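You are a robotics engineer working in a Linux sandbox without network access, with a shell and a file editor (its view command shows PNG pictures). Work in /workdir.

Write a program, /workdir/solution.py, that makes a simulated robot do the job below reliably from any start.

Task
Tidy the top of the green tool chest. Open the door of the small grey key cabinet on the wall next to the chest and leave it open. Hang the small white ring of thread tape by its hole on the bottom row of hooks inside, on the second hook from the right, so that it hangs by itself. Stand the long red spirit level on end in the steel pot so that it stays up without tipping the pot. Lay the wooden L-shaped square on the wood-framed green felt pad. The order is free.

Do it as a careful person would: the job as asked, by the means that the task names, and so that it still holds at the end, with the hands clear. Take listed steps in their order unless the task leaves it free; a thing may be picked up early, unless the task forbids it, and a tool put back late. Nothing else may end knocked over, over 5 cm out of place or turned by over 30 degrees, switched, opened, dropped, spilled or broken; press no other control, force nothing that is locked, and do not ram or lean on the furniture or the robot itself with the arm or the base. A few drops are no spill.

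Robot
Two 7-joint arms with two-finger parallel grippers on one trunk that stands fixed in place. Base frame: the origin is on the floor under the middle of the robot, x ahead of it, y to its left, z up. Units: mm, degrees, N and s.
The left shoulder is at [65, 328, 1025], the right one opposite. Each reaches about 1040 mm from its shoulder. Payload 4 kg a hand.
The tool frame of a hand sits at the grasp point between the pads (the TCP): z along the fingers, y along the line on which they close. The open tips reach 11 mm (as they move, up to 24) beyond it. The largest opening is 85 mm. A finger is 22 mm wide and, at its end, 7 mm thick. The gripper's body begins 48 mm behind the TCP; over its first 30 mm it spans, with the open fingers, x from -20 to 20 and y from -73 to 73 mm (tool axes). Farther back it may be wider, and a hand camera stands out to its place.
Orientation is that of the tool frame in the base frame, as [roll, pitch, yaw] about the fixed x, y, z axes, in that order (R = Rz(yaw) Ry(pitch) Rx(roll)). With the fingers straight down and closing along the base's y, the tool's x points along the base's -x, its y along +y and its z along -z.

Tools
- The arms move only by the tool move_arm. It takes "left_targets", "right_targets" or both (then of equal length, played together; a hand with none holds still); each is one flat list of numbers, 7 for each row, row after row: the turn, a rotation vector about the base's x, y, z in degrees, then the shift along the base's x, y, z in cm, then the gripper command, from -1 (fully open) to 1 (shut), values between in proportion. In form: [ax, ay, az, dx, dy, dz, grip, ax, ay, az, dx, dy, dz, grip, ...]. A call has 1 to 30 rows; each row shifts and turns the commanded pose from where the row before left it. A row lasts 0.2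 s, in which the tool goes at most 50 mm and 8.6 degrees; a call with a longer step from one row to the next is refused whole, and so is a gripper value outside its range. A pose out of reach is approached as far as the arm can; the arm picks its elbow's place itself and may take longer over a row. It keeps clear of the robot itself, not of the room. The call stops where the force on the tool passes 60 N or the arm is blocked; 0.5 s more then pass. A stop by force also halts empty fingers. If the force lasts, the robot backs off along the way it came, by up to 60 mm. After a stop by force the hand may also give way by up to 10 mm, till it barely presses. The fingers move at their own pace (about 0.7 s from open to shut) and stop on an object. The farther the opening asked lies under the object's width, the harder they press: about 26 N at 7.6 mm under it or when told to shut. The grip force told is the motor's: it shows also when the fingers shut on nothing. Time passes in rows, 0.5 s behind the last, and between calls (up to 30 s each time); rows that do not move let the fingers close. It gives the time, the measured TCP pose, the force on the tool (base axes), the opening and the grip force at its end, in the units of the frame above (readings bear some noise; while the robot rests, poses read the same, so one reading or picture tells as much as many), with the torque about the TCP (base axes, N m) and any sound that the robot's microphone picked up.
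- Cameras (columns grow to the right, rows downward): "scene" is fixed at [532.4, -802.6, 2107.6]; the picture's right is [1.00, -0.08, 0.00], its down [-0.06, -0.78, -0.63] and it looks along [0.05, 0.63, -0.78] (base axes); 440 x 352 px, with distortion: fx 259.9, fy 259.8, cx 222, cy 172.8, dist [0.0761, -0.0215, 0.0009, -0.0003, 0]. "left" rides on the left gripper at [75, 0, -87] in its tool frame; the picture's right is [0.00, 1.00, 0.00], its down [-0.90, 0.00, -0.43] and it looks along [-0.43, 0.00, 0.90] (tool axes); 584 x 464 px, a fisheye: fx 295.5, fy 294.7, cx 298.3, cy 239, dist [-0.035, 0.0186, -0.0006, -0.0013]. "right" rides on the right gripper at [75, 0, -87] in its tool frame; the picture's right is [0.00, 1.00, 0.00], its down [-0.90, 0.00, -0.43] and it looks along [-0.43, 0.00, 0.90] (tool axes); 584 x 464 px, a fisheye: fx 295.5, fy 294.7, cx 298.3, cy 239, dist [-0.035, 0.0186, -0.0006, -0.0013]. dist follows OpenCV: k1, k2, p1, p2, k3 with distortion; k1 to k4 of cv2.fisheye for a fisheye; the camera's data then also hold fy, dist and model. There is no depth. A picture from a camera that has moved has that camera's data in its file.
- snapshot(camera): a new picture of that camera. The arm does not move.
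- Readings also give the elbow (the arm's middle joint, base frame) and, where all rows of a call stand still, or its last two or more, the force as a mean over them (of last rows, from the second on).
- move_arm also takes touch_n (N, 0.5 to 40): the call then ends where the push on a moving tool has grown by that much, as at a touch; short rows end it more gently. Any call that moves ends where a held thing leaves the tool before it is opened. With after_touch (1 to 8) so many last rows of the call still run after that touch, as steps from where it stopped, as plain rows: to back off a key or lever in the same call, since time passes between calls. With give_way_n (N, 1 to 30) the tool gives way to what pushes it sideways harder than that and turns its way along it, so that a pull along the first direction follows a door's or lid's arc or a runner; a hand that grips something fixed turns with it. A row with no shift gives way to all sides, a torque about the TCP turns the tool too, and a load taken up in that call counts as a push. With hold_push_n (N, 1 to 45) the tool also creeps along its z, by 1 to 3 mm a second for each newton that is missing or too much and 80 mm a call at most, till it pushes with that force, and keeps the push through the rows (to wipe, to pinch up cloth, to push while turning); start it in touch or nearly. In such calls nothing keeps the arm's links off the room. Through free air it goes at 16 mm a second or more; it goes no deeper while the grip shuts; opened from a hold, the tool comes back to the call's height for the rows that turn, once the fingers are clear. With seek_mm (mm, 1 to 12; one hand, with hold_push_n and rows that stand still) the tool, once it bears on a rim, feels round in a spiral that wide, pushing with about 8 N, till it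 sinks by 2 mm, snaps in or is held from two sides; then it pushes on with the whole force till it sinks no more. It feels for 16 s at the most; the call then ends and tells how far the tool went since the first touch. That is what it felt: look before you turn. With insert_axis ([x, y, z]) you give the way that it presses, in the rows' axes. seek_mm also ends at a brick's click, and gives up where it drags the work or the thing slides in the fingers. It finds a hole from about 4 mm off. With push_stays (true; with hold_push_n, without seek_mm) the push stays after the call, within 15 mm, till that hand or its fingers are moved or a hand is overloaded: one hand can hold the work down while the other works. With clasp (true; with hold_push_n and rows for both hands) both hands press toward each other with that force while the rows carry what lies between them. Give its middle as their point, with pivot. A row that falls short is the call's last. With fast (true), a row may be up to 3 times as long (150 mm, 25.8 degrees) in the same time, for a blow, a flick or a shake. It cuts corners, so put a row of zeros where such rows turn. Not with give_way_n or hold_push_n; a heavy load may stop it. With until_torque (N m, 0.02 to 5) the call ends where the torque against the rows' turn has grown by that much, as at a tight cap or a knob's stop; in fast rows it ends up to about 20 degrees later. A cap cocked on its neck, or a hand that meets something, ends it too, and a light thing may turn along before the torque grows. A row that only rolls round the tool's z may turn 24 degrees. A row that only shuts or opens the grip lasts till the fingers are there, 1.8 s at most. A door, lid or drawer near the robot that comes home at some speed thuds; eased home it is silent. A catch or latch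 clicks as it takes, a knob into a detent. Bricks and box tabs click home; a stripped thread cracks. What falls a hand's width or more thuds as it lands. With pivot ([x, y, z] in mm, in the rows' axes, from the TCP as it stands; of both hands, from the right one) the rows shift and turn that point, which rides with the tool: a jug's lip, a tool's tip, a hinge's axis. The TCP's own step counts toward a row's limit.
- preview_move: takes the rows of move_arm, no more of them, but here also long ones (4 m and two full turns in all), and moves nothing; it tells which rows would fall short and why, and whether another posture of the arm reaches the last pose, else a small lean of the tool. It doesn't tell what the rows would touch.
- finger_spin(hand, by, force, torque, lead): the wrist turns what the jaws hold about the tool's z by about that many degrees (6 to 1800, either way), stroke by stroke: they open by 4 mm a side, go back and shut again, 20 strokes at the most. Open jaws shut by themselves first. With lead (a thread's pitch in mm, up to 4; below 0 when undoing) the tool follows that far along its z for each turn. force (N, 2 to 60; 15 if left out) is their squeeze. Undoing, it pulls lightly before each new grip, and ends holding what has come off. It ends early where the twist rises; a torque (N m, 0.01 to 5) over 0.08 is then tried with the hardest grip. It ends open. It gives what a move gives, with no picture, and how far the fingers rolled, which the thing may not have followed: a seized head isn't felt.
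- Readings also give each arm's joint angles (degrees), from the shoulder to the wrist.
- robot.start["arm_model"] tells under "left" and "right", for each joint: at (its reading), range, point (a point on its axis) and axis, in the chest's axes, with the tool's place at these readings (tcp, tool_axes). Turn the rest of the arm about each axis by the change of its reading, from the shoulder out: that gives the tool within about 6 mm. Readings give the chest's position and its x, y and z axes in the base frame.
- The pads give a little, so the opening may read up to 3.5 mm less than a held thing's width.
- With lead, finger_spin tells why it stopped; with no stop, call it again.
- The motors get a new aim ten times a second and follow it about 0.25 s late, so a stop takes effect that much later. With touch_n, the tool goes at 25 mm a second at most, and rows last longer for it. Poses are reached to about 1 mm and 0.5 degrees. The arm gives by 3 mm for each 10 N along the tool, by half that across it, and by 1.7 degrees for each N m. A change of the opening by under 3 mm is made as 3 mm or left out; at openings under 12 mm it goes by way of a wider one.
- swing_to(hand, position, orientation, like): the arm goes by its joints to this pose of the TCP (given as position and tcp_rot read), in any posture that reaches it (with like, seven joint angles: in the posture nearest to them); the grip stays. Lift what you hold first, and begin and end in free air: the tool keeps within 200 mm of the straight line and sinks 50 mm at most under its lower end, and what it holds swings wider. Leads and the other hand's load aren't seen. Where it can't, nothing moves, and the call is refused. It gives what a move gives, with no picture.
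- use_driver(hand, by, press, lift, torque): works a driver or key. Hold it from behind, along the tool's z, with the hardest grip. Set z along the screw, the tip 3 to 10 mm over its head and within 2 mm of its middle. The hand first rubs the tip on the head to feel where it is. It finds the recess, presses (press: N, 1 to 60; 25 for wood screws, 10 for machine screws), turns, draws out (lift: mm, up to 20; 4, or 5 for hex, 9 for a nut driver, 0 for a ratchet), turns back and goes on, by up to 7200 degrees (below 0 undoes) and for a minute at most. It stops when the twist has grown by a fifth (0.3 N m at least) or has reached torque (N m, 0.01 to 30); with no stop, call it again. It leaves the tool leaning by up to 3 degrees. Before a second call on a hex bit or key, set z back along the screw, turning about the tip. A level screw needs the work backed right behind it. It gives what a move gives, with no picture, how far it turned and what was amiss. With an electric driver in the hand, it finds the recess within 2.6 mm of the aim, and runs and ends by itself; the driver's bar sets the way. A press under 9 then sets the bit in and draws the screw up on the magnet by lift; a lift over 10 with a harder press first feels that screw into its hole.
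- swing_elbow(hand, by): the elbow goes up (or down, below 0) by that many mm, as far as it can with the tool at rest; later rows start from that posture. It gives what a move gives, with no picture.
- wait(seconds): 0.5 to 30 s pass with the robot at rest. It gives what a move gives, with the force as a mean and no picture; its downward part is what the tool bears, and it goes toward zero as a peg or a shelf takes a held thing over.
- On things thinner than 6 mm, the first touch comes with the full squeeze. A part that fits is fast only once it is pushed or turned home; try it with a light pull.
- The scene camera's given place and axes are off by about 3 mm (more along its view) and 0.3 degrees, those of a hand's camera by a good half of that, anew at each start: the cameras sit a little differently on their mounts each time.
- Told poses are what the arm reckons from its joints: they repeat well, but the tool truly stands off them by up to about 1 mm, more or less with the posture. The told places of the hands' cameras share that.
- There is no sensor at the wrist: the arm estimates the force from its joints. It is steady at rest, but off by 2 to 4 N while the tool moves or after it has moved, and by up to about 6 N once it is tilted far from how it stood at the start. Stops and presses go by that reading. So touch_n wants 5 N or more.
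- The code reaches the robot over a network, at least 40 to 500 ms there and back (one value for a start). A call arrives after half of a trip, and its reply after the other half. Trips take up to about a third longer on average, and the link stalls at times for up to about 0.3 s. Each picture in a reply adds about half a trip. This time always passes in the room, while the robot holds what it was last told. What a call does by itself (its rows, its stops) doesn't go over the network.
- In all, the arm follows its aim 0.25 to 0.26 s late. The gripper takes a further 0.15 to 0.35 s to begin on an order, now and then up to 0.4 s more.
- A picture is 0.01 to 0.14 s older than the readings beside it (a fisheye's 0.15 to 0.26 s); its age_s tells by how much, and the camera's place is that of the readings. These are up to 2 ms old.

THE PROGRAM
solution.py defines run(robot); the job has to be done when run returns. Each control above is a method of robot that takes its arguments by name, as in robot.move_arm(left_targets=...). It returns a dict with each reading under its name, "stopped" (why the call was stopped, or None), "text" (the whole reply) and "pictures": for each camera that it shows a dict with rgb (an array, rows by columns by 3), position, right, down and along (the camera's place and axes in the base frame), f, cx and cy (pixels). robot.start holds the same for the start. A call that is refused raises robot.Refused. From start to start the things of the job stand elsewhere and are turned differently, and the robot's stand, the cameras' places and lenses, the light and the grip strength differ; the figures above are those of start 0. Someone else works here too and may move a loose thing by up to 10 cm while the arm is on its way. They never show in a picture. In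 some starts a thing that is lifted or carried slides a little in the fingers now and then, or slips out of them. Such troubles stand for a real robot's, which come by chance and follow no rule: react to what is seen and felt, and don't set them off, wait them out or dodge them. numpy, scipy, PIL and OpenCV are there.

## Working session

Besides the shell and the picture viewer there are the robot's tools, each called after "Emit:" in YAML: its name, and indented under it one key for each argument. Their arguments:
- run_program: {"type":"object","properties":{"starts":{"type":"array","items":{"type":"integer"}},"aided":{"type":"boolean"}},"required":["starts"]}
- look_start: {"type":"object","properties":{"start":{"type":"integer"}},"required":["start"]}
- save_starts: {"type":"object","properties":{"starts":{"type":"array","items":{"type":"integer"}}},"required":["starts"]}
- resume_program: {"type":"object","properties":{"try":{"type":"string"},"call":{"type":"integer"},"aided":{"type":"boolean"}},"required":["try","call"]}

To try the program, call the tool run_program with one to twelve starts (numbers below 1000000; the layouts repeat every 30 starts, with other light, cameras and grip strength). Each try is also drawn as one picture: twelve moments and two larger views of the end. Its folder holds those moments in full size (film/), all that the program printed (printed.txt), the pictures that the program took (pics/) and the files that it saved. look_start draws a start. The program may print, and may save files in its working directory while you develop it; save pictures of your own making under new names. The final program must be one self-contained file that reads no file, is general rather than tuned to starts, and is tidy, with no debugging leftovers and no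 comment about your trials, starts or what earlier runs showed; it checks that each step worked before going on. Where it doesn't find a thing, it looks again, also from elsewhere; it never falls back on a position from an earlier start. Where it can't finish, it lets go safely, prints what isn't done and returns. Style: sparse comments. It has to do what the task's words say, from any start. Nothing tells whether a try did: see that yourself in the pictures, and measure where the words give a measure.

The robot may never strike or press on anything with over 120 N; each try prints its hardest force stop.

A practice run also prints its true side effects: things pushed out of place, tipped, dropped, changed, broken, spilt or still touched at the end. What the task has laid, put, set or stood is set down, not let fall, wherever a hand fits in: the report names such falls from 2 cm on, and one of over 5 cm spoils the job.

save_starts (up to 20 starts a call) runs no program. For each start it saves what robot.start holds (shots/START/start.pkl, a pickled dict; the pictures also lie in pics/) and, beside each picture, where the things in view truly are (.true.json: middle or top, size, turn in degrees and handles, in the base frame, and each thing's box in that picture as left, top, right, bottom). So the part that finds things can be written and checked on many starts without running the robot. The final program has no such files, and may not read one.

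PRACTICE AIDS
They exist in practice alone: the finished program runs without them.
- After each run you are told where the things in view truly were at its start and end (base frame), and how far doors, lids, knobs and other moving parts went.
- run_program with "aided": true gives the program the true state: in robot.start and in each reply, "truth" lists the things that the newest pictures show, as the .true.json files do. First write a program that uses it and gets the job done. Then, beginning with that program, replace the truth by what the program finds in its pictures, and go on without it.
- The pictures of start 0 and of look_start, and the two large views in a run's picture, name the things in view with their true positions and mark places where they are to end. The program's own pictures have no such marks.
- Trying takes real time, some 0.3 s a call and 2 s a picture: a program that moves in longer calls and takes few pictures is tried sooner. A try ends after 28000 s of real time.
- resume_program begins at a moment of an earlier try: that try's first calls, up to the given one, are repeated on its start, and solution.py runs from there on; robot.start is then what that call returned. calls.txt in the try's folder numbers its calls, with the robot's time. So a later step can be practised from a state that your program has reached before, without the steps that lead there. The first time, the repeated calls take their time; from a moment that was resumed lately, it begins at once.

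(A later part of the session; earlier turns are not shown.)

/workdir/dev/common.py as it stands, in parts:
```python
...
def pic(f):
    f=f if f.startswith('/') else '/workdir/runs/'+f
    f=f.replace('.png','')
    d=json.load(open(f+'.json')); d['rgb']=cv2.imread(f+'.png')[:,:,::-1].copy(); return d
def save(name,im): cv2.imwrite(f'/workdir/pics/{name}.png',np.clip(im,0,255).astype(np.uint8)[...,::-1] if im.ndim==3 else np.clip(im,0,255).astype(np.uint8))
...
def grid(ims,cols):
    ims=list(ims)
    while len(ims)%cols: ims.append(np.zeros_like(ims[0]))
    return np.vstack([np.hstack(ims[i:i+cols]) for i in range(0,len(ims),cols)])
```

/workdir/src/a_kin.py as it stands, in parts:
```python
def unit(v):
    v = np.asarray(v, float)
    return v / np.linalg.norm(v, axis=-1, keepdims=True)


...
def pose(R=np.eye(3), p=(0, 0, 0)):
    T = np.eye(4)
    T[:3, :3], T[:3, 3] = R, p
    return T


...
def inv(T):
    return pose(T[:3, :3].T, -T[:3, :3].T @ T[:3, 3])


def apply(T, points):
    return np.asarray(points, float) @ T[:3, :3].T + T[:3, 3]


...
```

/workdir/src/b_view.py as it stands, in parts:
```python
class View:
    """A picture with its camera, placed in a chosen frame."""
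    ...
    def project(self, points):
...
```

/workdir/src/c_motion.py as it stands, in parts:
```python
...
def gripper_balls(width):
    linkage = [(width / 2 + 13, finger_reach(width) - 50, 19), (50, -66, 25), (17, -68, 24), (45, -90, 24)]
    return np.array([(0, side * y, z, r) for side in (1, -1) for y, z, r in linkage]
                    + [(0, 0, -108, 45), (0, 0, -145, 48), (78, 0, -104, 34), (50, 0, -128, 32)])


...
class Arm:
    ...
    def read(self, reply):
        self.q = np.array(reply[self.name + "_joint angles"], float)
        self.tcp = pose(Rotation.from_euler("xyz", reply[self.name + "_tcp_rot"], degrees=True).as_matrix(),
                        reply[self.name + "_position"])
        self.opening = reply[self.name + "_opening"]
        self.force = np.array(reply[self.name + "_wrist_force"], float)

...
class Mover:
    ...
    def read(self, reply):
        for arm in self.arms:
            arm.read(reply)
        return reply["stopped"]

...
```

```bash
cd /workdir && ls src dev runs pics | head -120 && wc -l src/*.py dev/*.py
```

```text
dev:
arm0.py
build.sh
common.py
e1.py
e2.py
e3.py
e4.py
e5.py
e6.py
e7.py
explore_lib.py
mont.py
t1.py
t2.py
t3.py
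t4.py
t5.py
t6.py
t7.py
tri.py

pics:
a.png
b.png
m0.png
m1.png
m2.png

runs:
002_start1
004_start0
005_start0
006_start0
007_start0
008_start0
009_start0
010_start0
011_start0
012_start0
013_start1
013_start14
013_start19
013_start27
013_start4
013_start7

src:
0_head.py
a_kin.py
b_view.py
c_motion.py
   20 src/0_head.py
  146 src/a_kin.py
   51 src/b_view.py
  288 src/c_motion.py
    1 dev/arm0.py
   26 dev/common.py
   16 dev/e1.py
   29 dev/e2.py
   32 dev/e3.py
   24 dev/e4.py
   25 dev/e5.py
   25 dev/e6.py
   33 dev/e7.py
   98 dev/explore_lib.py
   10 dev/mont.py
    8 dev/t1.py
   13 dev/t2.py
   18 dev/t3.py
   32 dev/t4.py
   21 dev/t5.py
   17 dev/t6.py
   26 dev/t7.py
   24 dev/tri.py
  983 total
```

```bash
cd /workdir && cat src/0_head.py src/a_kin.py src/b_view.py
```

```text
import cv2
import numpy as np
from scipy import ndimage
from scipy.optimize import least_squares
from scipy.sparse.csgraph import dijkstra
from scipy.spatial.distance import cdist
from scipy.spatial.transform import Rotation

UP = np.array([0.0, 0.0, 1.0])
OPEN = 85.0
FAR = 60.0
GRACE = 4.0
TRAVEL_COST = 0.08

# Balls along the arm: the two joints they lie between, the share of the way, and the radius with a margin.
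LINKS = np.array([(1, 3, 0.2, 64), (1, 3, 0.4, 62), (1, 3, 0.6, 62), (1, 3, 0.8, 64), (1, 3, 1, 72), (3, 5, 0.25, 62),
                  (3, 5, 0.5, 56), (3, 5, 0.75, 56), (3, 5, 1, 62), (5, 6, 0.35, 54), (5, 6, 0.7, 50)])
# The robot's own beam, mast and head, in the trunk's frame.
TRUNK = [((-140, 160), (-450, 450), (-1025, -280)), ((-105, -15), (-45, 45), (-300, 500)),
         ((-110, 75), (-105, 105), (455, 600))]


def unit(v):
    v = np.asarray(v, float)
    return v / np.linalg.norm(v, axis=-1, keepdims=True)


def turn(axis, degrees):
    return Rotation.from_rotvec(unit(axis) * np.radians(degrees)).as_matrix()


def pose(R=np.eye(3), p=(0, 0, 0)):
    T = np.eye(4)
    T[:3, :3], T[:3, 3] = R, p
    return T


def flat_pose(x, y, z, yaw):
    return pose(turn(UP, yaw), (x, y, z))


def inv(T):
    return pose(T[:3, :3].T, -T[:3, :3].T @ T[:3, 3])


def apply(T, points):
    return np.asarray(points, float) @ T[:3, :3].T + T[:3, 3]


def shifted(T, by):
    return pose(T[:3, :3], T[:3, 3] + by)


def tool_axes(z, x):
    z = unit(z)
    x = unit(x - np.dot(x, z) * z)
    return np.column_stack([x, np.cross(z, x), z])


def gap(A, B):
    """Shift (mm) and rotation vector (degrees) that lead from pose A to pose B."""
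    return B[:3, 3] - A[:3, 3], Rotation.from_matrix(B[:3, :3] @ A[:3, :3].T).as_rotvec(degrees=True)


def between(A, B, mm, degrees):
    d, r = gap(A, B)
    n = max(1, int(np.ceil(max(np.linalg.norm(d) / mm, np.linalg.norm(r) / degrees))))
    return [pose(Rotation.from_rotvec(r * k / n, degrees=True).as_matrix() @ A[:3, :3], A[:3, 3] + d * k / n)
            for k in range(1, n + 1)]


def spin(axis, angles):
    K = np.cross(np.eye(3), axis)
    a = np.radians(angles)[:, None, None]
    return np.eye(3) + np.sin(a) * K + (1 - np.cos(a)) * (K @ K)


def zyz(R, sign):
    b = sign * np.arccos(np.clip(R[:, 2, 2], -1, 1))
    a = np.arctan2(sign * R[:, 1, 2], sign * R[:, 0, 2])
    c = np.arctan2(sign * R[:, 2, 1], -sign * R[:, 2, 0])
    return np.degrees(np.column_stack([a, b, c]))


class Kinematics:
    """One arm as a chain of screw axes, taken back to its upright zero posture."""

    def __init__(self, model, chest):
        T = np.eye(4)
        points, axes = [], []
        for p, a, q in zip(apply(chest, model["point"]), unit(model["axis"]) @ chest[:3, :3].T, model["at"]):
            points.append(apply(T, p))
            axes.append(T[:3, :3] @ a)
            R = turn(a, -q)
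            T = T @ pose(R, p - R @ p)
        self.points, self.axes = np.array(points), np.array(axes)
        tool = Rotation.from_matrix(np.array(model["tool_axes"]).T).as_matrix()
        self.tool = T @ chest @ pose(tool, model["tcp"])
        self.low, self.high = np.array(model["range"]).T
        self.signs = np.sign(self.axes.sum(1))
        self.shoulder = np.r_[self.points[0, :2], self.points[1, 2]]
        self.upper = self.points[3, 2] - self.points[1, 2]
        self.fore = self.points[5, 2] - self.points[3, 2]
        self.hand = self.tool[2, 3] - self.points[5, 2]

    def chain(self, q):
        """Joint points, joint axes, tool axes and TCP for a batch of postures."""
        q = np.atleast_2d(q)
        R = np.tile(np.eye(3), (len(q), 1, 1))
        p = np.tile(self.points[0], (len(q), 1))
        P, A = [], []
        for i, link in enumerate(np.diff(np.vstack([self.points, self.tool[:3, 3]]), axis=0)):
            P.append(p)
            A.append(R @ self.axes[i])
            R = R @ spin(self.axes[i], q[:, i])
            p = p + R @ link
        return np.stack(P, 1), np.stack(A, 1), R @ self.tool[:3, :3], p

    def forward(self, q):
        _, _, R, p = self.chain(q)
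        return pose(R[0], p[0])

    def margin(self, q):
        return np.minimum(q - self.low, self.high - q).min(-1)

    def reaches(self, T):
        return np.linalg.norm(T[:3, 3] - self.hand * T[:3, 2] - self.shoulder) < self.upper + self.fore - 3

    def track(self, q, T, rounds=4):
        """The postures next to q that reach T (one pose or one each), and how far they miss it."""
        q = np.array(np.atleast_2d(q), float)
        for k in range(rounds + 1):
            P, A, R, p = self.chain(q)
            D = T[..., :3, :3] @ R.transpose(0, 2, 1)
            r = np.column_stack([D[:, 2, 1] - D[:, 1, 2], D[:, 0, 2] - D[:, 2, 0], D[:, 1, 0] - D[:, 0, 1]]) / 2
            e = np.hstack([(T[..., :3, 3] - p) / 300, r])
            if k < rounds:
                J = np.concatenate([np.cross(A, p[:, None] - P) / 300, A], 2)
                step = J @ np.linalg.solve(J.transpose(0, 2, 1) @ J + 2e-4 * np.eye(6), e[:, :, None])
                q += np.clip(np.degrees(step[:, :, 0]), -15, 15)
        return q, np.linalg.norm(e, axis=1) * 300

    def postures(self, T, count=36):
        """Postures that reach T, all round the elbow's circle and on every branch."""
        wrist = T[:3, 3] - self.hand * T[:3, 2] - self.shoulder
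        d = np.linalg.norm(wrist)
        bend = (d * d - self.upper ** 2 - self.fore ** 2) / (2 * self.upper * self.fore)
        if abs(bend) >= 1:
            return np.zeros((0, 7))
        w = wrist / d
        u = unit(UP - w[2] * w)
        swivel = np.linspace(-np.pi, np.pi, count, endpoint=False)[:, None]
        out = np.cos(swivel) * u + np.sin(swivel) * np.cross(w, u)
        c = (self.upper ** 2 + d * d - self.fore ** 2) / (2 * self.upper * d)
        s = np.sqrt(1 - c * c)
        z, x = c * w + s * out, s * w - c * out
        upper = np.stack([x, np.cross(z, x), z], 2)
        elbow = np.degrees(np.arccos(bend))
        rest = (upper @ turn([0, 1, 0], elbow)).transpose(0, 2, 1) @ T[:3, :3] @ self.tool[:3, :3].T
        q = np.vstack([np.column_stack([zyz(upper, a), np.full(count, elbow), zyz(rest, b)])
                       for a in (1, -1) for b in (1, -1)]) * self.signs
        q = q[self.margin(q) > 0]
        if len(q):
            q, miss = self.track(q, T)
            q = q[(miss < 0.5) & (self.margin(q) > 0)]
        return q


class View:
    """A picture with its camera, placed in a chosen frame."""

    def __init__(self, picture, frame=np.eye(4)):
        self.picture = picture
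        self.rgb = np.asarray(picture["rgb"], np.float32)
        axes = Rotation.from_matrix(np.column_stack([picture["right"], picture["down"], picture["along"]]))
        self.pose = inv(frame) @ pose(axes.as_matrix(), picture["position"])
        self.eye = self.pose[:3, 3]
        self.K = np.array([[picture["f"], 0, picture["cx"]], [0, picture.get("fy", picture["f"]), picture["cy"]],
                           [0, 0, 1.0]])
        self.dist = np.array(picture.get("dist", np.zeros(5)), float)
        self.fisheye = picture.get("model") == "fisheye"

    def project(self, points):
        x, y, z = np.moveaxis((np.asarray(points, float) - self.eye) @ self.pose[:3, :3], -1, 0)
        d = self.dist
        if self.fisheye:
            r = np.hypot(x, y) + 1e-9
            t = np.arctan2(r, z)
            t2 = t * t
            s = t * (1 + t2 * (d[0] + t2 * (d[1] + t2 * (d[2] + t2 * d[3])))) / r
            u, v, seen = x * s, y * s, t < 1.05
        else:
            x, y = x / np.maximum(z, 1), y / np.maximum(z, 1)
            r2 = x * x + y * y
            s = 1 + r2 * (d[0] + r2 * (d[1] + r2 * d[4]))
            u = x * s + 2 * d[2] * x * y + d[3] * (r2 + 2 * x * x)
            v = y * s + d[2] * (r2 + 2 * y * y) + 2 * d[3] * x * y
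            seen = (z > 1) & (r2 < 1.5)
        uv = np.stack([self.K[0, 0] * u + self.K[0, 2], self.K[1, 1] * v + self.K[1, 2]], -1)
        return np.where(seen[..., None], uv, -99.0)

    def rays(self, pixels):
        undistort = cv2.fisheye.undistortPoints if self.fisheye else cv2.undistortPoints
        n = undistort(np.asarray(pixels, float).reshape(-1, 1, 2), self.K, self.dist).reshape(-1, 2)
        return unit(np.column_stack([n, np.ones(len(n))]) @ self.pose[:3, :3].T)

    def on_plane(self, pixels, height, axis=2):
        d = self.rays(pixels)
        return self.eye + d * ((height - self.eye[axis]) / d[:, axis])[:, None]

    def sample(self, image, points, outside=0.0):
        uv = self.project(points).astype(np.float32)
        shape = uv.shape[:-1]
        count = int(np.prod(shape))
        uv = np.resize(uv.reshape(-1, 2), (-(-count // 1024), 1024, 2))
        out = cv2.remap(np.asarray(image, np.float32), uv, None, cv2.INTER_LINEAR, borderValue=(outside,) * 4)
        return out.reshape((-1,) + out.shape[2:])[:count].reshape(shape + out.shape[2:])
```

```bash
cd /workdir && cat src/c_motion.py; cat dev/common.py dev/e7.py dev/mont.py
```

```text
class Trouble(Exception):
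    pass


class Solid:
    """A box in some frame; `radius` widens and rounds its outline in that frame's x-y plane."""

    def __init__(self, frame, x, y, z, radius=0.0):
        low, high = np.array([x, y, z], float).T
        self.local = inv(frame @ pose(p=(low + high) / 2))
        self.half, self.radius = (high - low) / 2, radius

    def distance(self, points):
        x, y, z = np.abs(self.local[:3, :3] @ points.reshape(-1, 3).T + self.local[:3, 3:]) - self.half[:, None]
        flat = signed_length(x, y) - self.radius
        return signed_length(flat, z).reshape(points.shape[:-1])


def signed_length(a, b):
    return np.sqrt(np.maximum(a, 0) ** 2 + np.maximum(b, 0) ** 2) + np.minimum(np.maximum(a, b), 0)


def spare(centres, radii, solids, balls=None):
    """The least free space round each row of balls, up to FAR."""
    least = np.full(len(centres), FAR)
    if not centres.size:
        return least
    low, high = centres.min((0, 1)), centres.max((0, 1))
    middle, extent = (low + high) / 2, np.linalg.norm(high - low) / 2 + radii.max() + FAR
    for solid in solids:
        if solid.distance(middle) < extent:
            least = np.minimum(least, (solid.distance(centres) - radii).min(1))
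    if balls is not None:
        for *point, radius in balls[np.linalg.norm(balls[:, :3] - middle, axis=1) - balls[:, 3] < extent]:
            least = np.minimum(least, (np.linalg.norm(centres - point, axis=2) - radii).min(1) - radius)
    return least


def finger_reach(width):
    return np.sqrt(57.15 ** 2 - (width / 2 - 5.4) ** 2) - 32.5


def finger_balls(width):
    tip = finger_reach(width)
    return np.array([(x, side * (width / 2 + 4), tip - back, 6.5)
                     for side in (1, -1) for x in (-5.5, 5.5) for back in (5.5, 17, 29)])


def gripper_balls(width):
    linkage = [(width / 2 + 13, finger_reach(width) - 50, 19), (50, -66, 25), (17, -68, 24), (45, -90, 24)]
    return np.array([(0, side * y, z, r) for side in (1, -1) for y, z, r in linkage]
                    + [(0, 0, -108, 45), (0, 0, -145, 48), (78, 0, -104, 34), (50, 0, -128, 32)])


def link_balls(joints):
    first, second, share, radii = LINKS.T
    share = share[:, None]
    return joints[:, first.astype(int)] * (1 - share) + joints[:, second.astype(int)] * share, radii


def carried(balls, R, p):
    return p[:, None] + balls[:, :3] @ R.transpose(0, 2, 1), balls[:, 3]


class Space:
    """What one arm has to keep clear of. Fingers and load may touch the solids named in `touch`."""

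    def __init__(self, kin, solids, other=None, width=OPEN, load=None, touch=()):
        self.kin, self.other = kin, other
        self.solids = [s for group in solids.values() for s in group]
        self.untouched = [s for name, group in solids.items() if name not in touch for s in group]
        self.column = Solid(pose(p=kin.shoulder), (0, 0), (0, 0), (-300, 45), 60)
        self.body = gripper_balls(width)
        self.tips = finger_balls(width) if load is None else np.vstack([finger_balls(width), load])

    def hand(self, R, p):
        return np.minimum(spare(*carried(self.body, R, p), self.solids + [self.column], self.other),
                          spare(*carried(self.tips, R, p), self.untouched + [self.column], self.other))

    def links(self, joints, R, p):
        centres, radii = link_balls(joints)
        least = spare(centres, radii, self.solids, self.other)
        outer, sizes = carried(np.vstack([self.body[-4:], self.tips[::3]]), R, p)
        for k in (0, 2, 4):
            least = np.minimum(least, (np.linalg.norm(outer - centres[:, k:k + 1], axis=2) - sizes).min(1) - radii[k])
        return least

    def __call__(self, q):
        joints, _, R, p = self.kin.chain(q)
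        return np.minimum(self.hand(R, p), self.links(joints, R, p))


class Stroke:
    """Straight tool moves from `first` through legs of (pose, space), with a cost of its own."""

    def __init__(self, arm, first, legs, cost=0.0, **notes):
        self.arm, self.first, self.legs, self.cost = arm, first, legs, cost
        self.__dict__.update(notes)

    def steps(self):
        at = self.first
        for T, space in self.legs:
            yield np.array([at] + between(at, T, 25, 6)), space
            at = T

    def rehearse(self, q=None):
        """Costs, first and last postures of the ways in which the arm can do this, best first."""
        kin = self.arm.kin
        nothing = np.zeros(0), np.zeros((0, 7)), np.zeros((0, 7))
        if not all(kin.reaches(T) for T in [self.first] + [T for T, _ in self.legs]):
            return nothing
        steps = list(self.steps())
        hand = min(space.hand(Ts[:, :3, :3], Ts[:, :3, 3]).min() for Ts, space in steps)
        if hand < (0 if q is None else -GRACE):
            return nothing
        q = first = kin.postures(self.first) if q is None else np.atleast_2d(q)
        worst = np.zeros(len(q))
        for Ts, space in steps:
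            for T in Ts:
                if not len(q):
                    return nothing
                before = q
                q, miss = kin.track(q, T, 3)
                joints, _, R, p = kin.chain(q)
                room, margin, pace = space.links(joints, R, p), kin.margin(q), np.abs(q - before).max(1)
                worst = np.maximum(worst, np.maximum(40 - room, 0) + 1.5 * np.maximum(20 - margin, 0)
                                   + 1.5 * np.maximum(28 - q[:, 3], 0) + np.maximum(pace - 12, 0))
                good = (miss < 1.5) & (room > 0) & (margin > 3) & (pace < 30)
                q, first, worst = q[good], first[good], worst[good]
        order = np.argsort(worst)
        return worst[order] + self.cost + 1.5 * max(15 - hand, 0), first[order], q[order]


def best_strokes(strokes, start=None, keep=1):
    """The cheapest (cost, stroke, first postures, last posture), counting the way from `start`."""
    found = []
    for stroke in sorted(strokes, key=lambda s: s.cost):
        if len(found) >= keep and stroke.cost + 8 > found[keep - 1][0]:
            break
        costs, first, last = stroke.rehearse()
        if len(costs):
            costs = costs + TRAVEL_COST * np.linalg.norm(first - (stroke.arm.q if start is None else start), axis=1)
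            order = np.argsort(costs)
            order = order[costs[order] < costs[order[0]] + 8][:6]
            found.append((costs[order[0]], stroke, first[order], last[order[0]]))
            found.sort(key=lambda f: f[0])
    return found[:keep]


def route(space, start, goals, rng):
    """Joint-space way points from start to one of the goals, by a lazily checked road map."""
    kin = space.kin
    ends = np.vstack([start, goals])
    tight = space(ends) - 1

    def free(q, margin):
        eased = tight + 0.6 * np.abs(q[:, None] - ends).max(2)
        return space(q) > np.minimum(margin, eased.min(1))

    for count, spread, margin in ((0, 0, 35), (250, 22, 30), (400, 35, 18), (700, 50, 8)):
        share = rng.uniform(-0.4, 1.4, (count, 1)).clip(0, 1)
        q = start + share * (goals[rng.integers(len(goals), size=count)] - start)
        q = q + rng.normal(size=(count, 7)) * rng.uniform(0.3, 1.5, (count, 1)) * spread
        q = np.clip(q, kin.low + [6, 6, 6, 15, 6, 6, 6], kin.high - 6)
        q = np.vstack([ends, q[free(q, margin + 10)]]) if count else ends
        tcp = kin.chain(q)[3]
        weights = cdist(q, q) + 0.15 * cdist(tcp, tcp) + 15
        checked = set()
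        for _ in range(count + len(goals)):
            lengths, before = dijkstra(weights, indices=0, return_predecessors=True)
            path = [1 + int(np.argmin(lengths[1:len(ends)]))]
            if lengths[path[0]] > 1e5:
                break
            while path[-1]:
                path.append(before[path[-1]])
            for a, b in zip(path, path[1:]):
                if (a, b) not in checked:
                    checked.add((a, b))
                    if not free(np.linspace(q[a], q[b], int(np.abs(q[a] - q[b]).sum() / 5) + 2), margin).all():
                        weights[a, b] = weights[b, a] = 1e6
                        break
            else:
                return q[path[-2::-1]]
    return None


class Arm:
    def __init__(self, name, kin):
        self.name, self.kin = name, kin
        self.width = OPEN
        self.load = None

    def read(self, reply):
        self.q = np.array(reply[self.name + "_joint angles"], float)
        self.tcp = pose(Rotation.from_euler("xyz", reply[self.name + "_tcp_rot"], degrees=True).as_matrix(),
                        reply[self.name + "_position"])
        self.opening = reply[self.name + "_opening"]
        self.force = np.array(reply[self.name + "_wrist_force"], float)

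    def balls(self, q=None):
        joints, _, R, p = self.kin.chain(self.q if q is None else q)
        hand = np.vstack([gripper_balls(self.opening), finger_balls(self.opening)[::3]])
        if self.load is not None:
            hand = np.vstack([hand, self.load.held_balls()])
        return np.vstack([np.column_stack([c[0], r]) for c, r in (link_balls(joints), carried(hand, R, p))])


class Mover:
    """Moves the arms among the solids known so far."""

    def __init__(self, robot):
        self.robot = robot
        start = robot.start
        trunk = pose(np.array(start["chest axes"], float).T, start["chest position"])
        self.arms = [Arm(name, Kinematics(start["arm_model"][name], trunk)) for name in ("left", "right")]
        self.solids = {"trunk": [Solid(trunk, *box) for box in TRUNK]}
        self.rng = np.random.default_rng(0)
        self.read(start)

    def read(self, reply):
        for arm in self.arms:
            arm.read(reply)
        return reply["stopped"]

    def other(self, arm):
        return self.arms[self.arms[0] is arm]

    def space(self, arm, width=None, load=None, touch=(), alone=False, **changed):
        other = self.other(arm)
        solids = {**self.solids, **changed,
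                  "other shoulder": [Solid(pose(p=other.kin.shoulder), (0, 0), (0, 0), (-300, 60), 65)]}
        if load is None and arm.load is not None:
            load = arm.load.held_balls()
        return Space(arm.kin, solids, None if alone else other.balls(), arm.opening if width is None else width,
                     load, touch)

    def rows(self, arm, rows, **options):
        command = float(np.clip(1 - 2 * arm.width / OPEN, -1, 1))
        flat = [float(v) for shift, rotation in rows for v in (*rotation, *(np.asarray(shift) / 10), command)]
        return self.read(self.robot.move_arm(**{arm.name + "_targets": flat}, **options))

    def grip(self, arm, width):
        arm.width = width
        self.rows(arm, [(np.zeros(3), np.zeros(3))])

    def follow(self, arm, targets, mm=30, degrees=6, **options):
        """Straight moves through the targets; tells why the arm stopped early, if it did."""
        poses = [arm.tcp]
        for T in targets:
            poses += between(poses[-1], T, mm, degrees)
        rows = [gap(a, b) for a, b in zip(poses, poses[1:])]
        for k in range(0, len(rows), 30):
            stopped = self.rows(arm, rows[k:k + 30], **options)
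            if stopped:
                return stopped
        return None

    def move(self, arm, *targets, **options):
        stopped = self.follow(arm, targets, **options)
        if stopped or np.linalg.norm(gap(arm.tcp, targets[-1])[0]) > 8:
            raise Trouble(f"the {arm.name} arm did not get where it was sent ({stopped})")

    def swing(self, arm, q, depth=0):
        T = arm.kin.forward(q)
        try:
            stopped = self.read(self.robot.swing_to(
                hand=arm.name, position=T[:3, 3].tolist(), like=q.tolist(),
                orientation=Rotation.from_matrix(T[:3, :3]).as_euler("xyz", degrees=True).tolist()))
        except self.robot.Refused:
            if depth >= 3:
                return self.move(arm, T)
            self.swing(arm, (arm.q + q) / 2, depth + 1)
            return self.swing(arm, q, depth + 1)
        if stopped:
            raise Trouble(f"the {arm.name} arm was stopped on its way ({stopped})")

    def travel(self, arm, goals):
        path = route(self.space(arm), arm.q, np.atleast_2d(goals), self.rng)
        if path is None:
            return False
        at = arm.q
        for q in path:
            for piece in np.linspace(at, q, int(np.abs(q - at).max() / 55) + 2)[1:]:
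                self.swing(arm, piece)
            at = q
        return True
import sys,pickle,json,os,glob,time
for _f in sorted(glob.glob('/workdir/src/*.py')): exec(compile(open(_f).read(),_f,'exec'))
np.set_printoptions(precision=1,suppress=True,linewidth=170)
def start(s): return pickle.load(open(f'/workdir/shots/{s%30}/start.pkl','rb'))
def truth(s):
    T={}
    for c in ['scene','left','right']:
        for t in json.load(open(f'/workdir/shots/{s%30}/pics/000_{c}.true.json'))['things']: T.setdefault(t['name'],t)
    return T
def true_room(s):
    k=truth(s)['key cabinet door']; p=np.array(k['pivot']); d=np.array(k['centre'])-p
    yaw=round((np.degrees(np.arctan2(d[1],d[0]))+87)/45)*45
    R=turn(UP,yaw); r=R.T@p; r=np.array([np.round((r[0]-40)/50)*50+40,np.round((r[1]+21)/50)*50-21,0])
    return pose(R,R@r)
def pic(f):
    f=f if f.startswith('/') else '/workdir/runs/'+f
    f=f.replace('.png','')
    d=json.load(open(f+'.json')); d['rgb']=cv2.imread(f+'.png')[:,:,::-1].copy(); return d
def save(name,im): cv2.imwrite(f'/workdir/pics/{name}.png',np.clip(im,0,255).astype(np.uint8)[...,::-1] if im.ndim==3 else np.clip(im,0,255).astype(np.uint8))
def ortho(v,o,du,dv,nu,nv,img=None):
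    P=np.array(o,float)+np.arange(nu)[None,:,None]*np.array(du,float)+np.arange(nv)[:,None,None]*np.array(dv,float)
    return v.sample(v.rgb if img is None else img,P)
def grid(ims,cols):
    ims=list(ims)
    while len(ims)%cols: ims.append(np.zeros_like(ims[0]))
    return np.vstack([np.hstack(ims[i:i+cols]) for i in range(0,len(ims),cols)])
FURNITURE={'walls':[((80,400),(-1000,2000),(0,3000)),((-3000,200),(-1200,-800),(0,3000)),((-3000,200),(780,1200),(0,3000))],
 'cab':[((-35,80),(-300,2),(1300,1660)),((-100,80),(138,505),(1238,1722))],
 'chest':[((-800,-45),(-800,-295),(0,970)),((-2000,-888),(-850,-310),(0,1810)),((-730,-50),(-720,-340),(0,1095))]}
def true_room(st):
    k=[t for t in st['truth'] if t['name']=='key cabinet door'][0]; p=np.array(k['pivot']); d=np.array(k['centre'])-p
    yaw=round((np.degrees(np.arctan2(d[1],d[0]))+87)/45)*45
    return flat_pose(p[0],p[1],0,yaw)
def run(robot):
    import time
    np.set_printoptions(precision=1,suppress=True,linewidth=170)
    room=true_room(robot.start); m=Mover(robot)
    for k,v in FURNITURE.items(): m.solids[k]=[Solid(room,*b) for b in v]
    def look(arms,eyes,target,rolls=(0,30,-30)):
        t=time.time(); S=[]
        for arm in arms:
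            sp=m.space(arm)
            for i,e in enumerate(eyes):
                for roll in rolls:
                    E=apply(room,e); R=tool_axes(apply(room,target)-E,UP)@turn(UP,roll)@turn([0,1,0],25.5+10)
                    T=pose(R,E-R@[75,0,-87.]); S.append(Stroke(arm,T,[(T,sp)],i*5+abs(roll)/5))
        f=best_strokes(S); t1=time.time()
        if not f: print('cannot',eyes); return
        arm=f[0][1].arm
        ok=m.travel(arm,f[0][2]); T0=arm.tcp
        m.read(robot.wait(seconds=0.5)); print(arm.name,ok,round(f[0][0]),'plan %.1f %.1f'%(t1-t,time.time()-t1),*gap(T0,arm.tcp),gap(arm.tcp,f[0][1].first)[0])
        robot.snapshot(camera=arm.name); return arm
    main=min(m.arms,key=lambda a:np.linalg.norm(a.kin.shoulder-apply(room,(-390,-560,1025))))
    look([main],[(-420,-330,1400),(-480,-300,1400),(-420,-250,1400)],(-390,-540,960))
    look([main],[(-260,-360,1300),(-300,-330,1300),(-350,-300,1300)],(-220,-500,960))
    look([main],[(-550,-350,1280),(-520,-300,1280)],(-500,-450,960))
    look([main],[(-350,-200,1470),(-350,-280,1450),(-420,-250,1450)],(0,-170,1480))
    look([m.other(main)],[(-520,-80,1400),(-600,-50,1400),(-450,50,1350),(-650,-150,1400)],apply(inv(room),main.tcp[:3,3]))
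    look([main],[(-500,-330,1450),(-480,-250,1450)],(-390,-540,960))
import sys,cv2,numpy as np
out=sys.argv[1]; cols=int(sys.argv[2]); sc=float(sys.argv[3]); fs=sys.argv[4:]
ims=[]
for f in fs:
    im=cv2.imread(f)
    if ims: im=cv2.resize(im,ims[0].shape[1::-1],interpolation=cv2.INTER_CUBIC)
    else: im=cv2.resize(im,None,fx=sc,fy=sc,interpolation=cv2.INTER_CUBIC if sc>1 else cv2.INTER_AREA)
    cv2.putText(im,f.split('/')[-1][:-4],(4,14),0,0.45,(0,255,255),1); ims.append(im)
while len(ims)%cols: ims.append(np.zeros_like(ims[0]))
cv2.imwrite('/workdir/pics/'+out+'.png',np.vstack([np.hstack(ims[i:i+cols]) for i in range(0,len(ims),cols)]))
```

```bash
cd /workdir && ls runs/013_start1/pics runs/013_start19/pics runs/013_start7/pics; cat runs/013_start1/printed.txt | cut -c1-200; python dev/mont.py m0 3 1 $(ls runs/013_start1/pics/*.png | grep -v 000_)
```

```text
runs/013_start1/pics:
000_left.json
000_left.png
000_right.json
000_right.png
000_scene.json
000_scene.png
005_right.json
005_right.png
008_right.json
008_right.png
015_right.json
015_right.png
021_right.json
021_right.png
034_left.json
034_left.png
040_right.json
040_right.png

runs/013_start19/pics:
000_left.json
000_left.png
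000_right.json
000_right.png
000_scene.json
000_scene.png
006_left.json
006_left.png
010_left.json
010_left.png
015_left.json
015_left.png
020_left.json
020_left.png

runs/013_start7/pics:
000_left.json
000_left.png
000_right.json
000_right.png
000_scene.json
000_scene.png
005_left.json
005_left.png
008_left.json
008_left.png
012_left.json
012_left.png
017_left.json
017_left.png
021_left.json
021_left.png
right True 10 plan 0.0 13.9 [-0.2 -0.5  0.3] [ 0.  -0.  -0.1] [ 0.4 -0.1  0.3]
right True 7 plan 0.0 5.8 [-0.2  0.1  0.2] [0. 0. 0.] [-0.5  0.2  0.4]
right True 7 plan 0.0 13.3 [ 0.3  0.  -0.1] [0. 0. 0.] [-0.2  0.2 -0.2]
right True 11 plan 0.0 16.1 [ 0.2  0.2 -0.5] [0. 0. 0.] [-0.   0.3 -0.1]
left True 25 plan 0.1 24.2 [-0.2 -0.3 -0.1] [0. 0. 0.] [0.2 0.  0.1]
right True 15 plan 0.0 15.6 [0.  0.1 0.1] [-0.   0.1 -0. ] [ 0.1 -0.1 -0.1]
```

View /workdir/pics/m0.png

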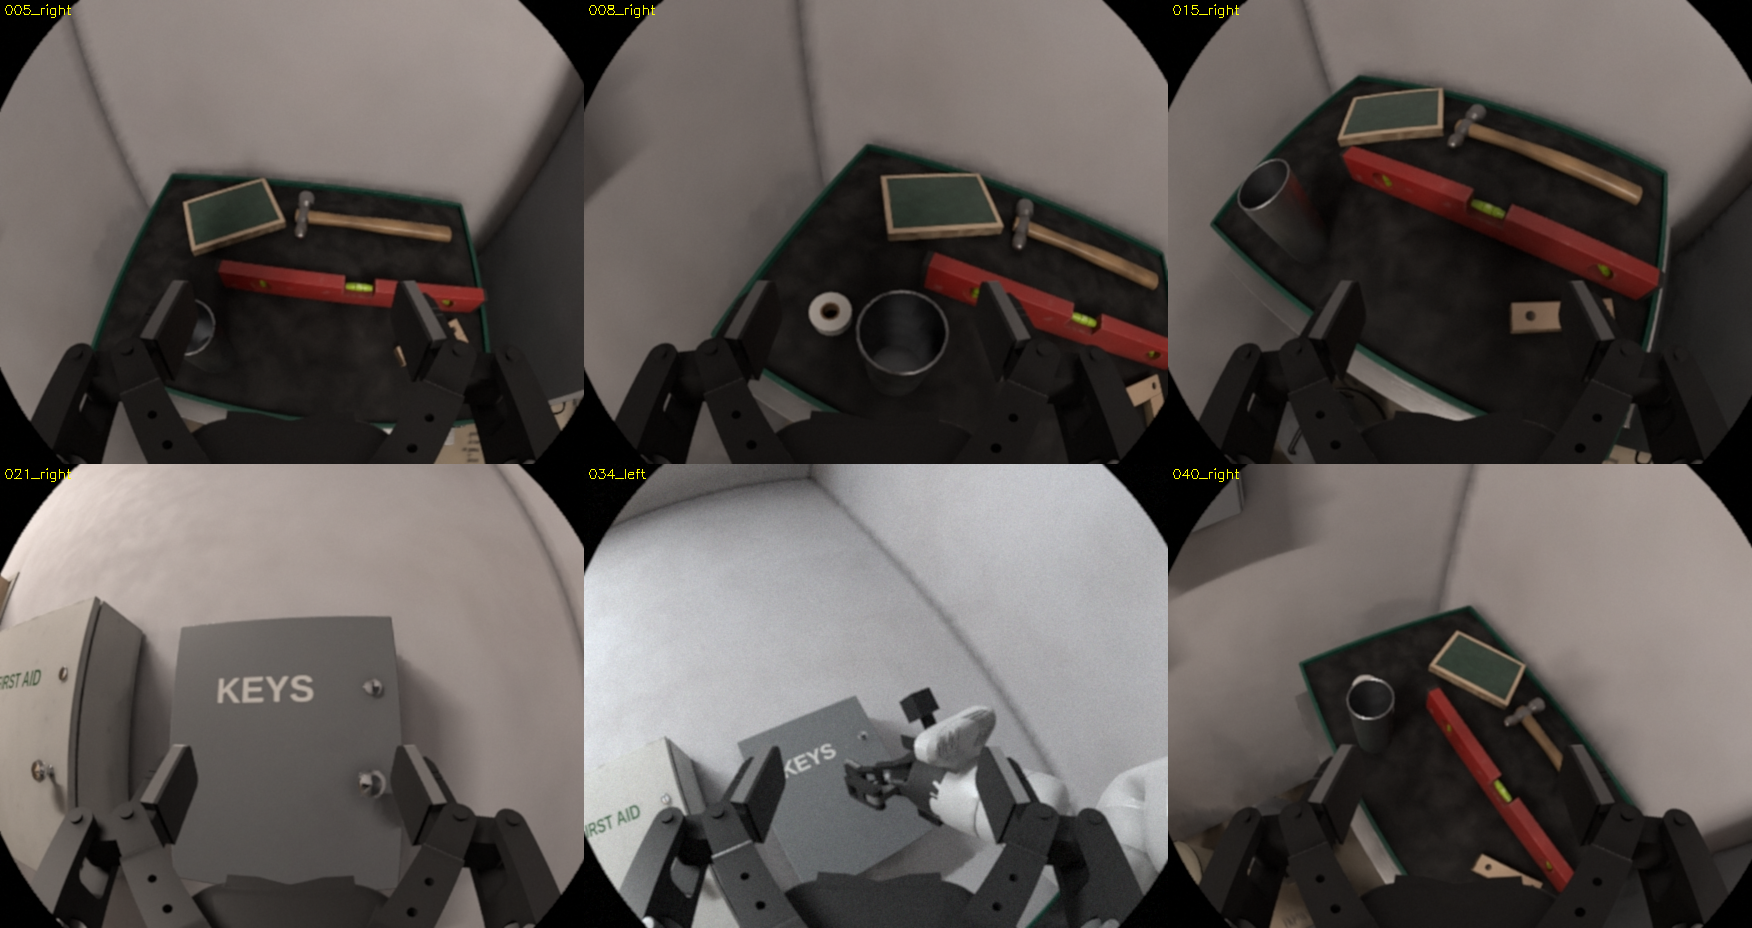

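```bash
cd /workdir && for s in 1 4 14 27; do ls runs/013_start$s/pics/*.png | xargs -n1 basename | tr '\n' ' '; echo; done; cat > dev/t8.py <<'E'
exec(open('/workdir/dev/common.py').read())
ims=[]
for s in (1,4,14,27):
    fs=sorted(glob.glob(f'/workdir/runs/013_start{s}/pics/*.png'))[3:]
    main,obs=pic(fs[3]),pic(fs[4])
    v=View(obs); c=View(main).pose
    # tool pose from camera pose
    Rc=np.column_stack([[0,1,0],unit([-.9,0,-.43]),unit([-.43,0,.9])])
    T=c@inv(pose(Rc,[75,0,-87]))
    ctr=v.project(apply(T,[0,0,-100]))
    k=4; x0,y0=int(ctr[0]-110),int(ctr[1]-90)
    im=np.pad(obs['rgb'],((200,200),(200,200),(0,0)))[y0+200:y0+380,x0+200:x0+420]
    im=cv2.resize(im,None,fx=k,fy=k,interpolation=cv2.INTER_CUBIC)
    for b in np.vstack([gripper_balls(85),[[75,0,-87,3]]]):
        p=apply(T,b[:3]); uv=(v.project(p)-[x0,y0]+.5)*k-.5; r=b[3]/np.linalg.norm(p-v.eye)*295*k
        cv2.circle(im,tuple(uv.astype(int)),int(r),(255,255,0),1)
    print(s,apply(inv(T),v.eye))
    ims.append(im)
save('a',grid(ims,2))
E
python dev/t8.py
```

```text
000_left.png 000_right.png 000_scene.png 005_right.png 008_right.png 015_right.png 021_right.png 034_left.png 040_right.png 
000_left.png 000_right.png 000_scene.png 005_right.png 008_right.png 015_right.png 021_right.png 032_left.png 038_right.png 
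000_left.png 000_right.png 000_scene.png 005_right.png 008_right.png 013_right.png 018_right.png 038_left.png 043_right.png 
000_left.png 000_right.png 000_scene.png 005_right.png 008_right.png 014_right.png 022_right.png 033_left.png 039_right.png 
1 [ 161.4 -171.5 -318.1]
4 [  25.6 -257.7 -221.6]
14 [ 162.2 -170.4 -317.1]
27 [  27.9 -256.9 -221.7]
```

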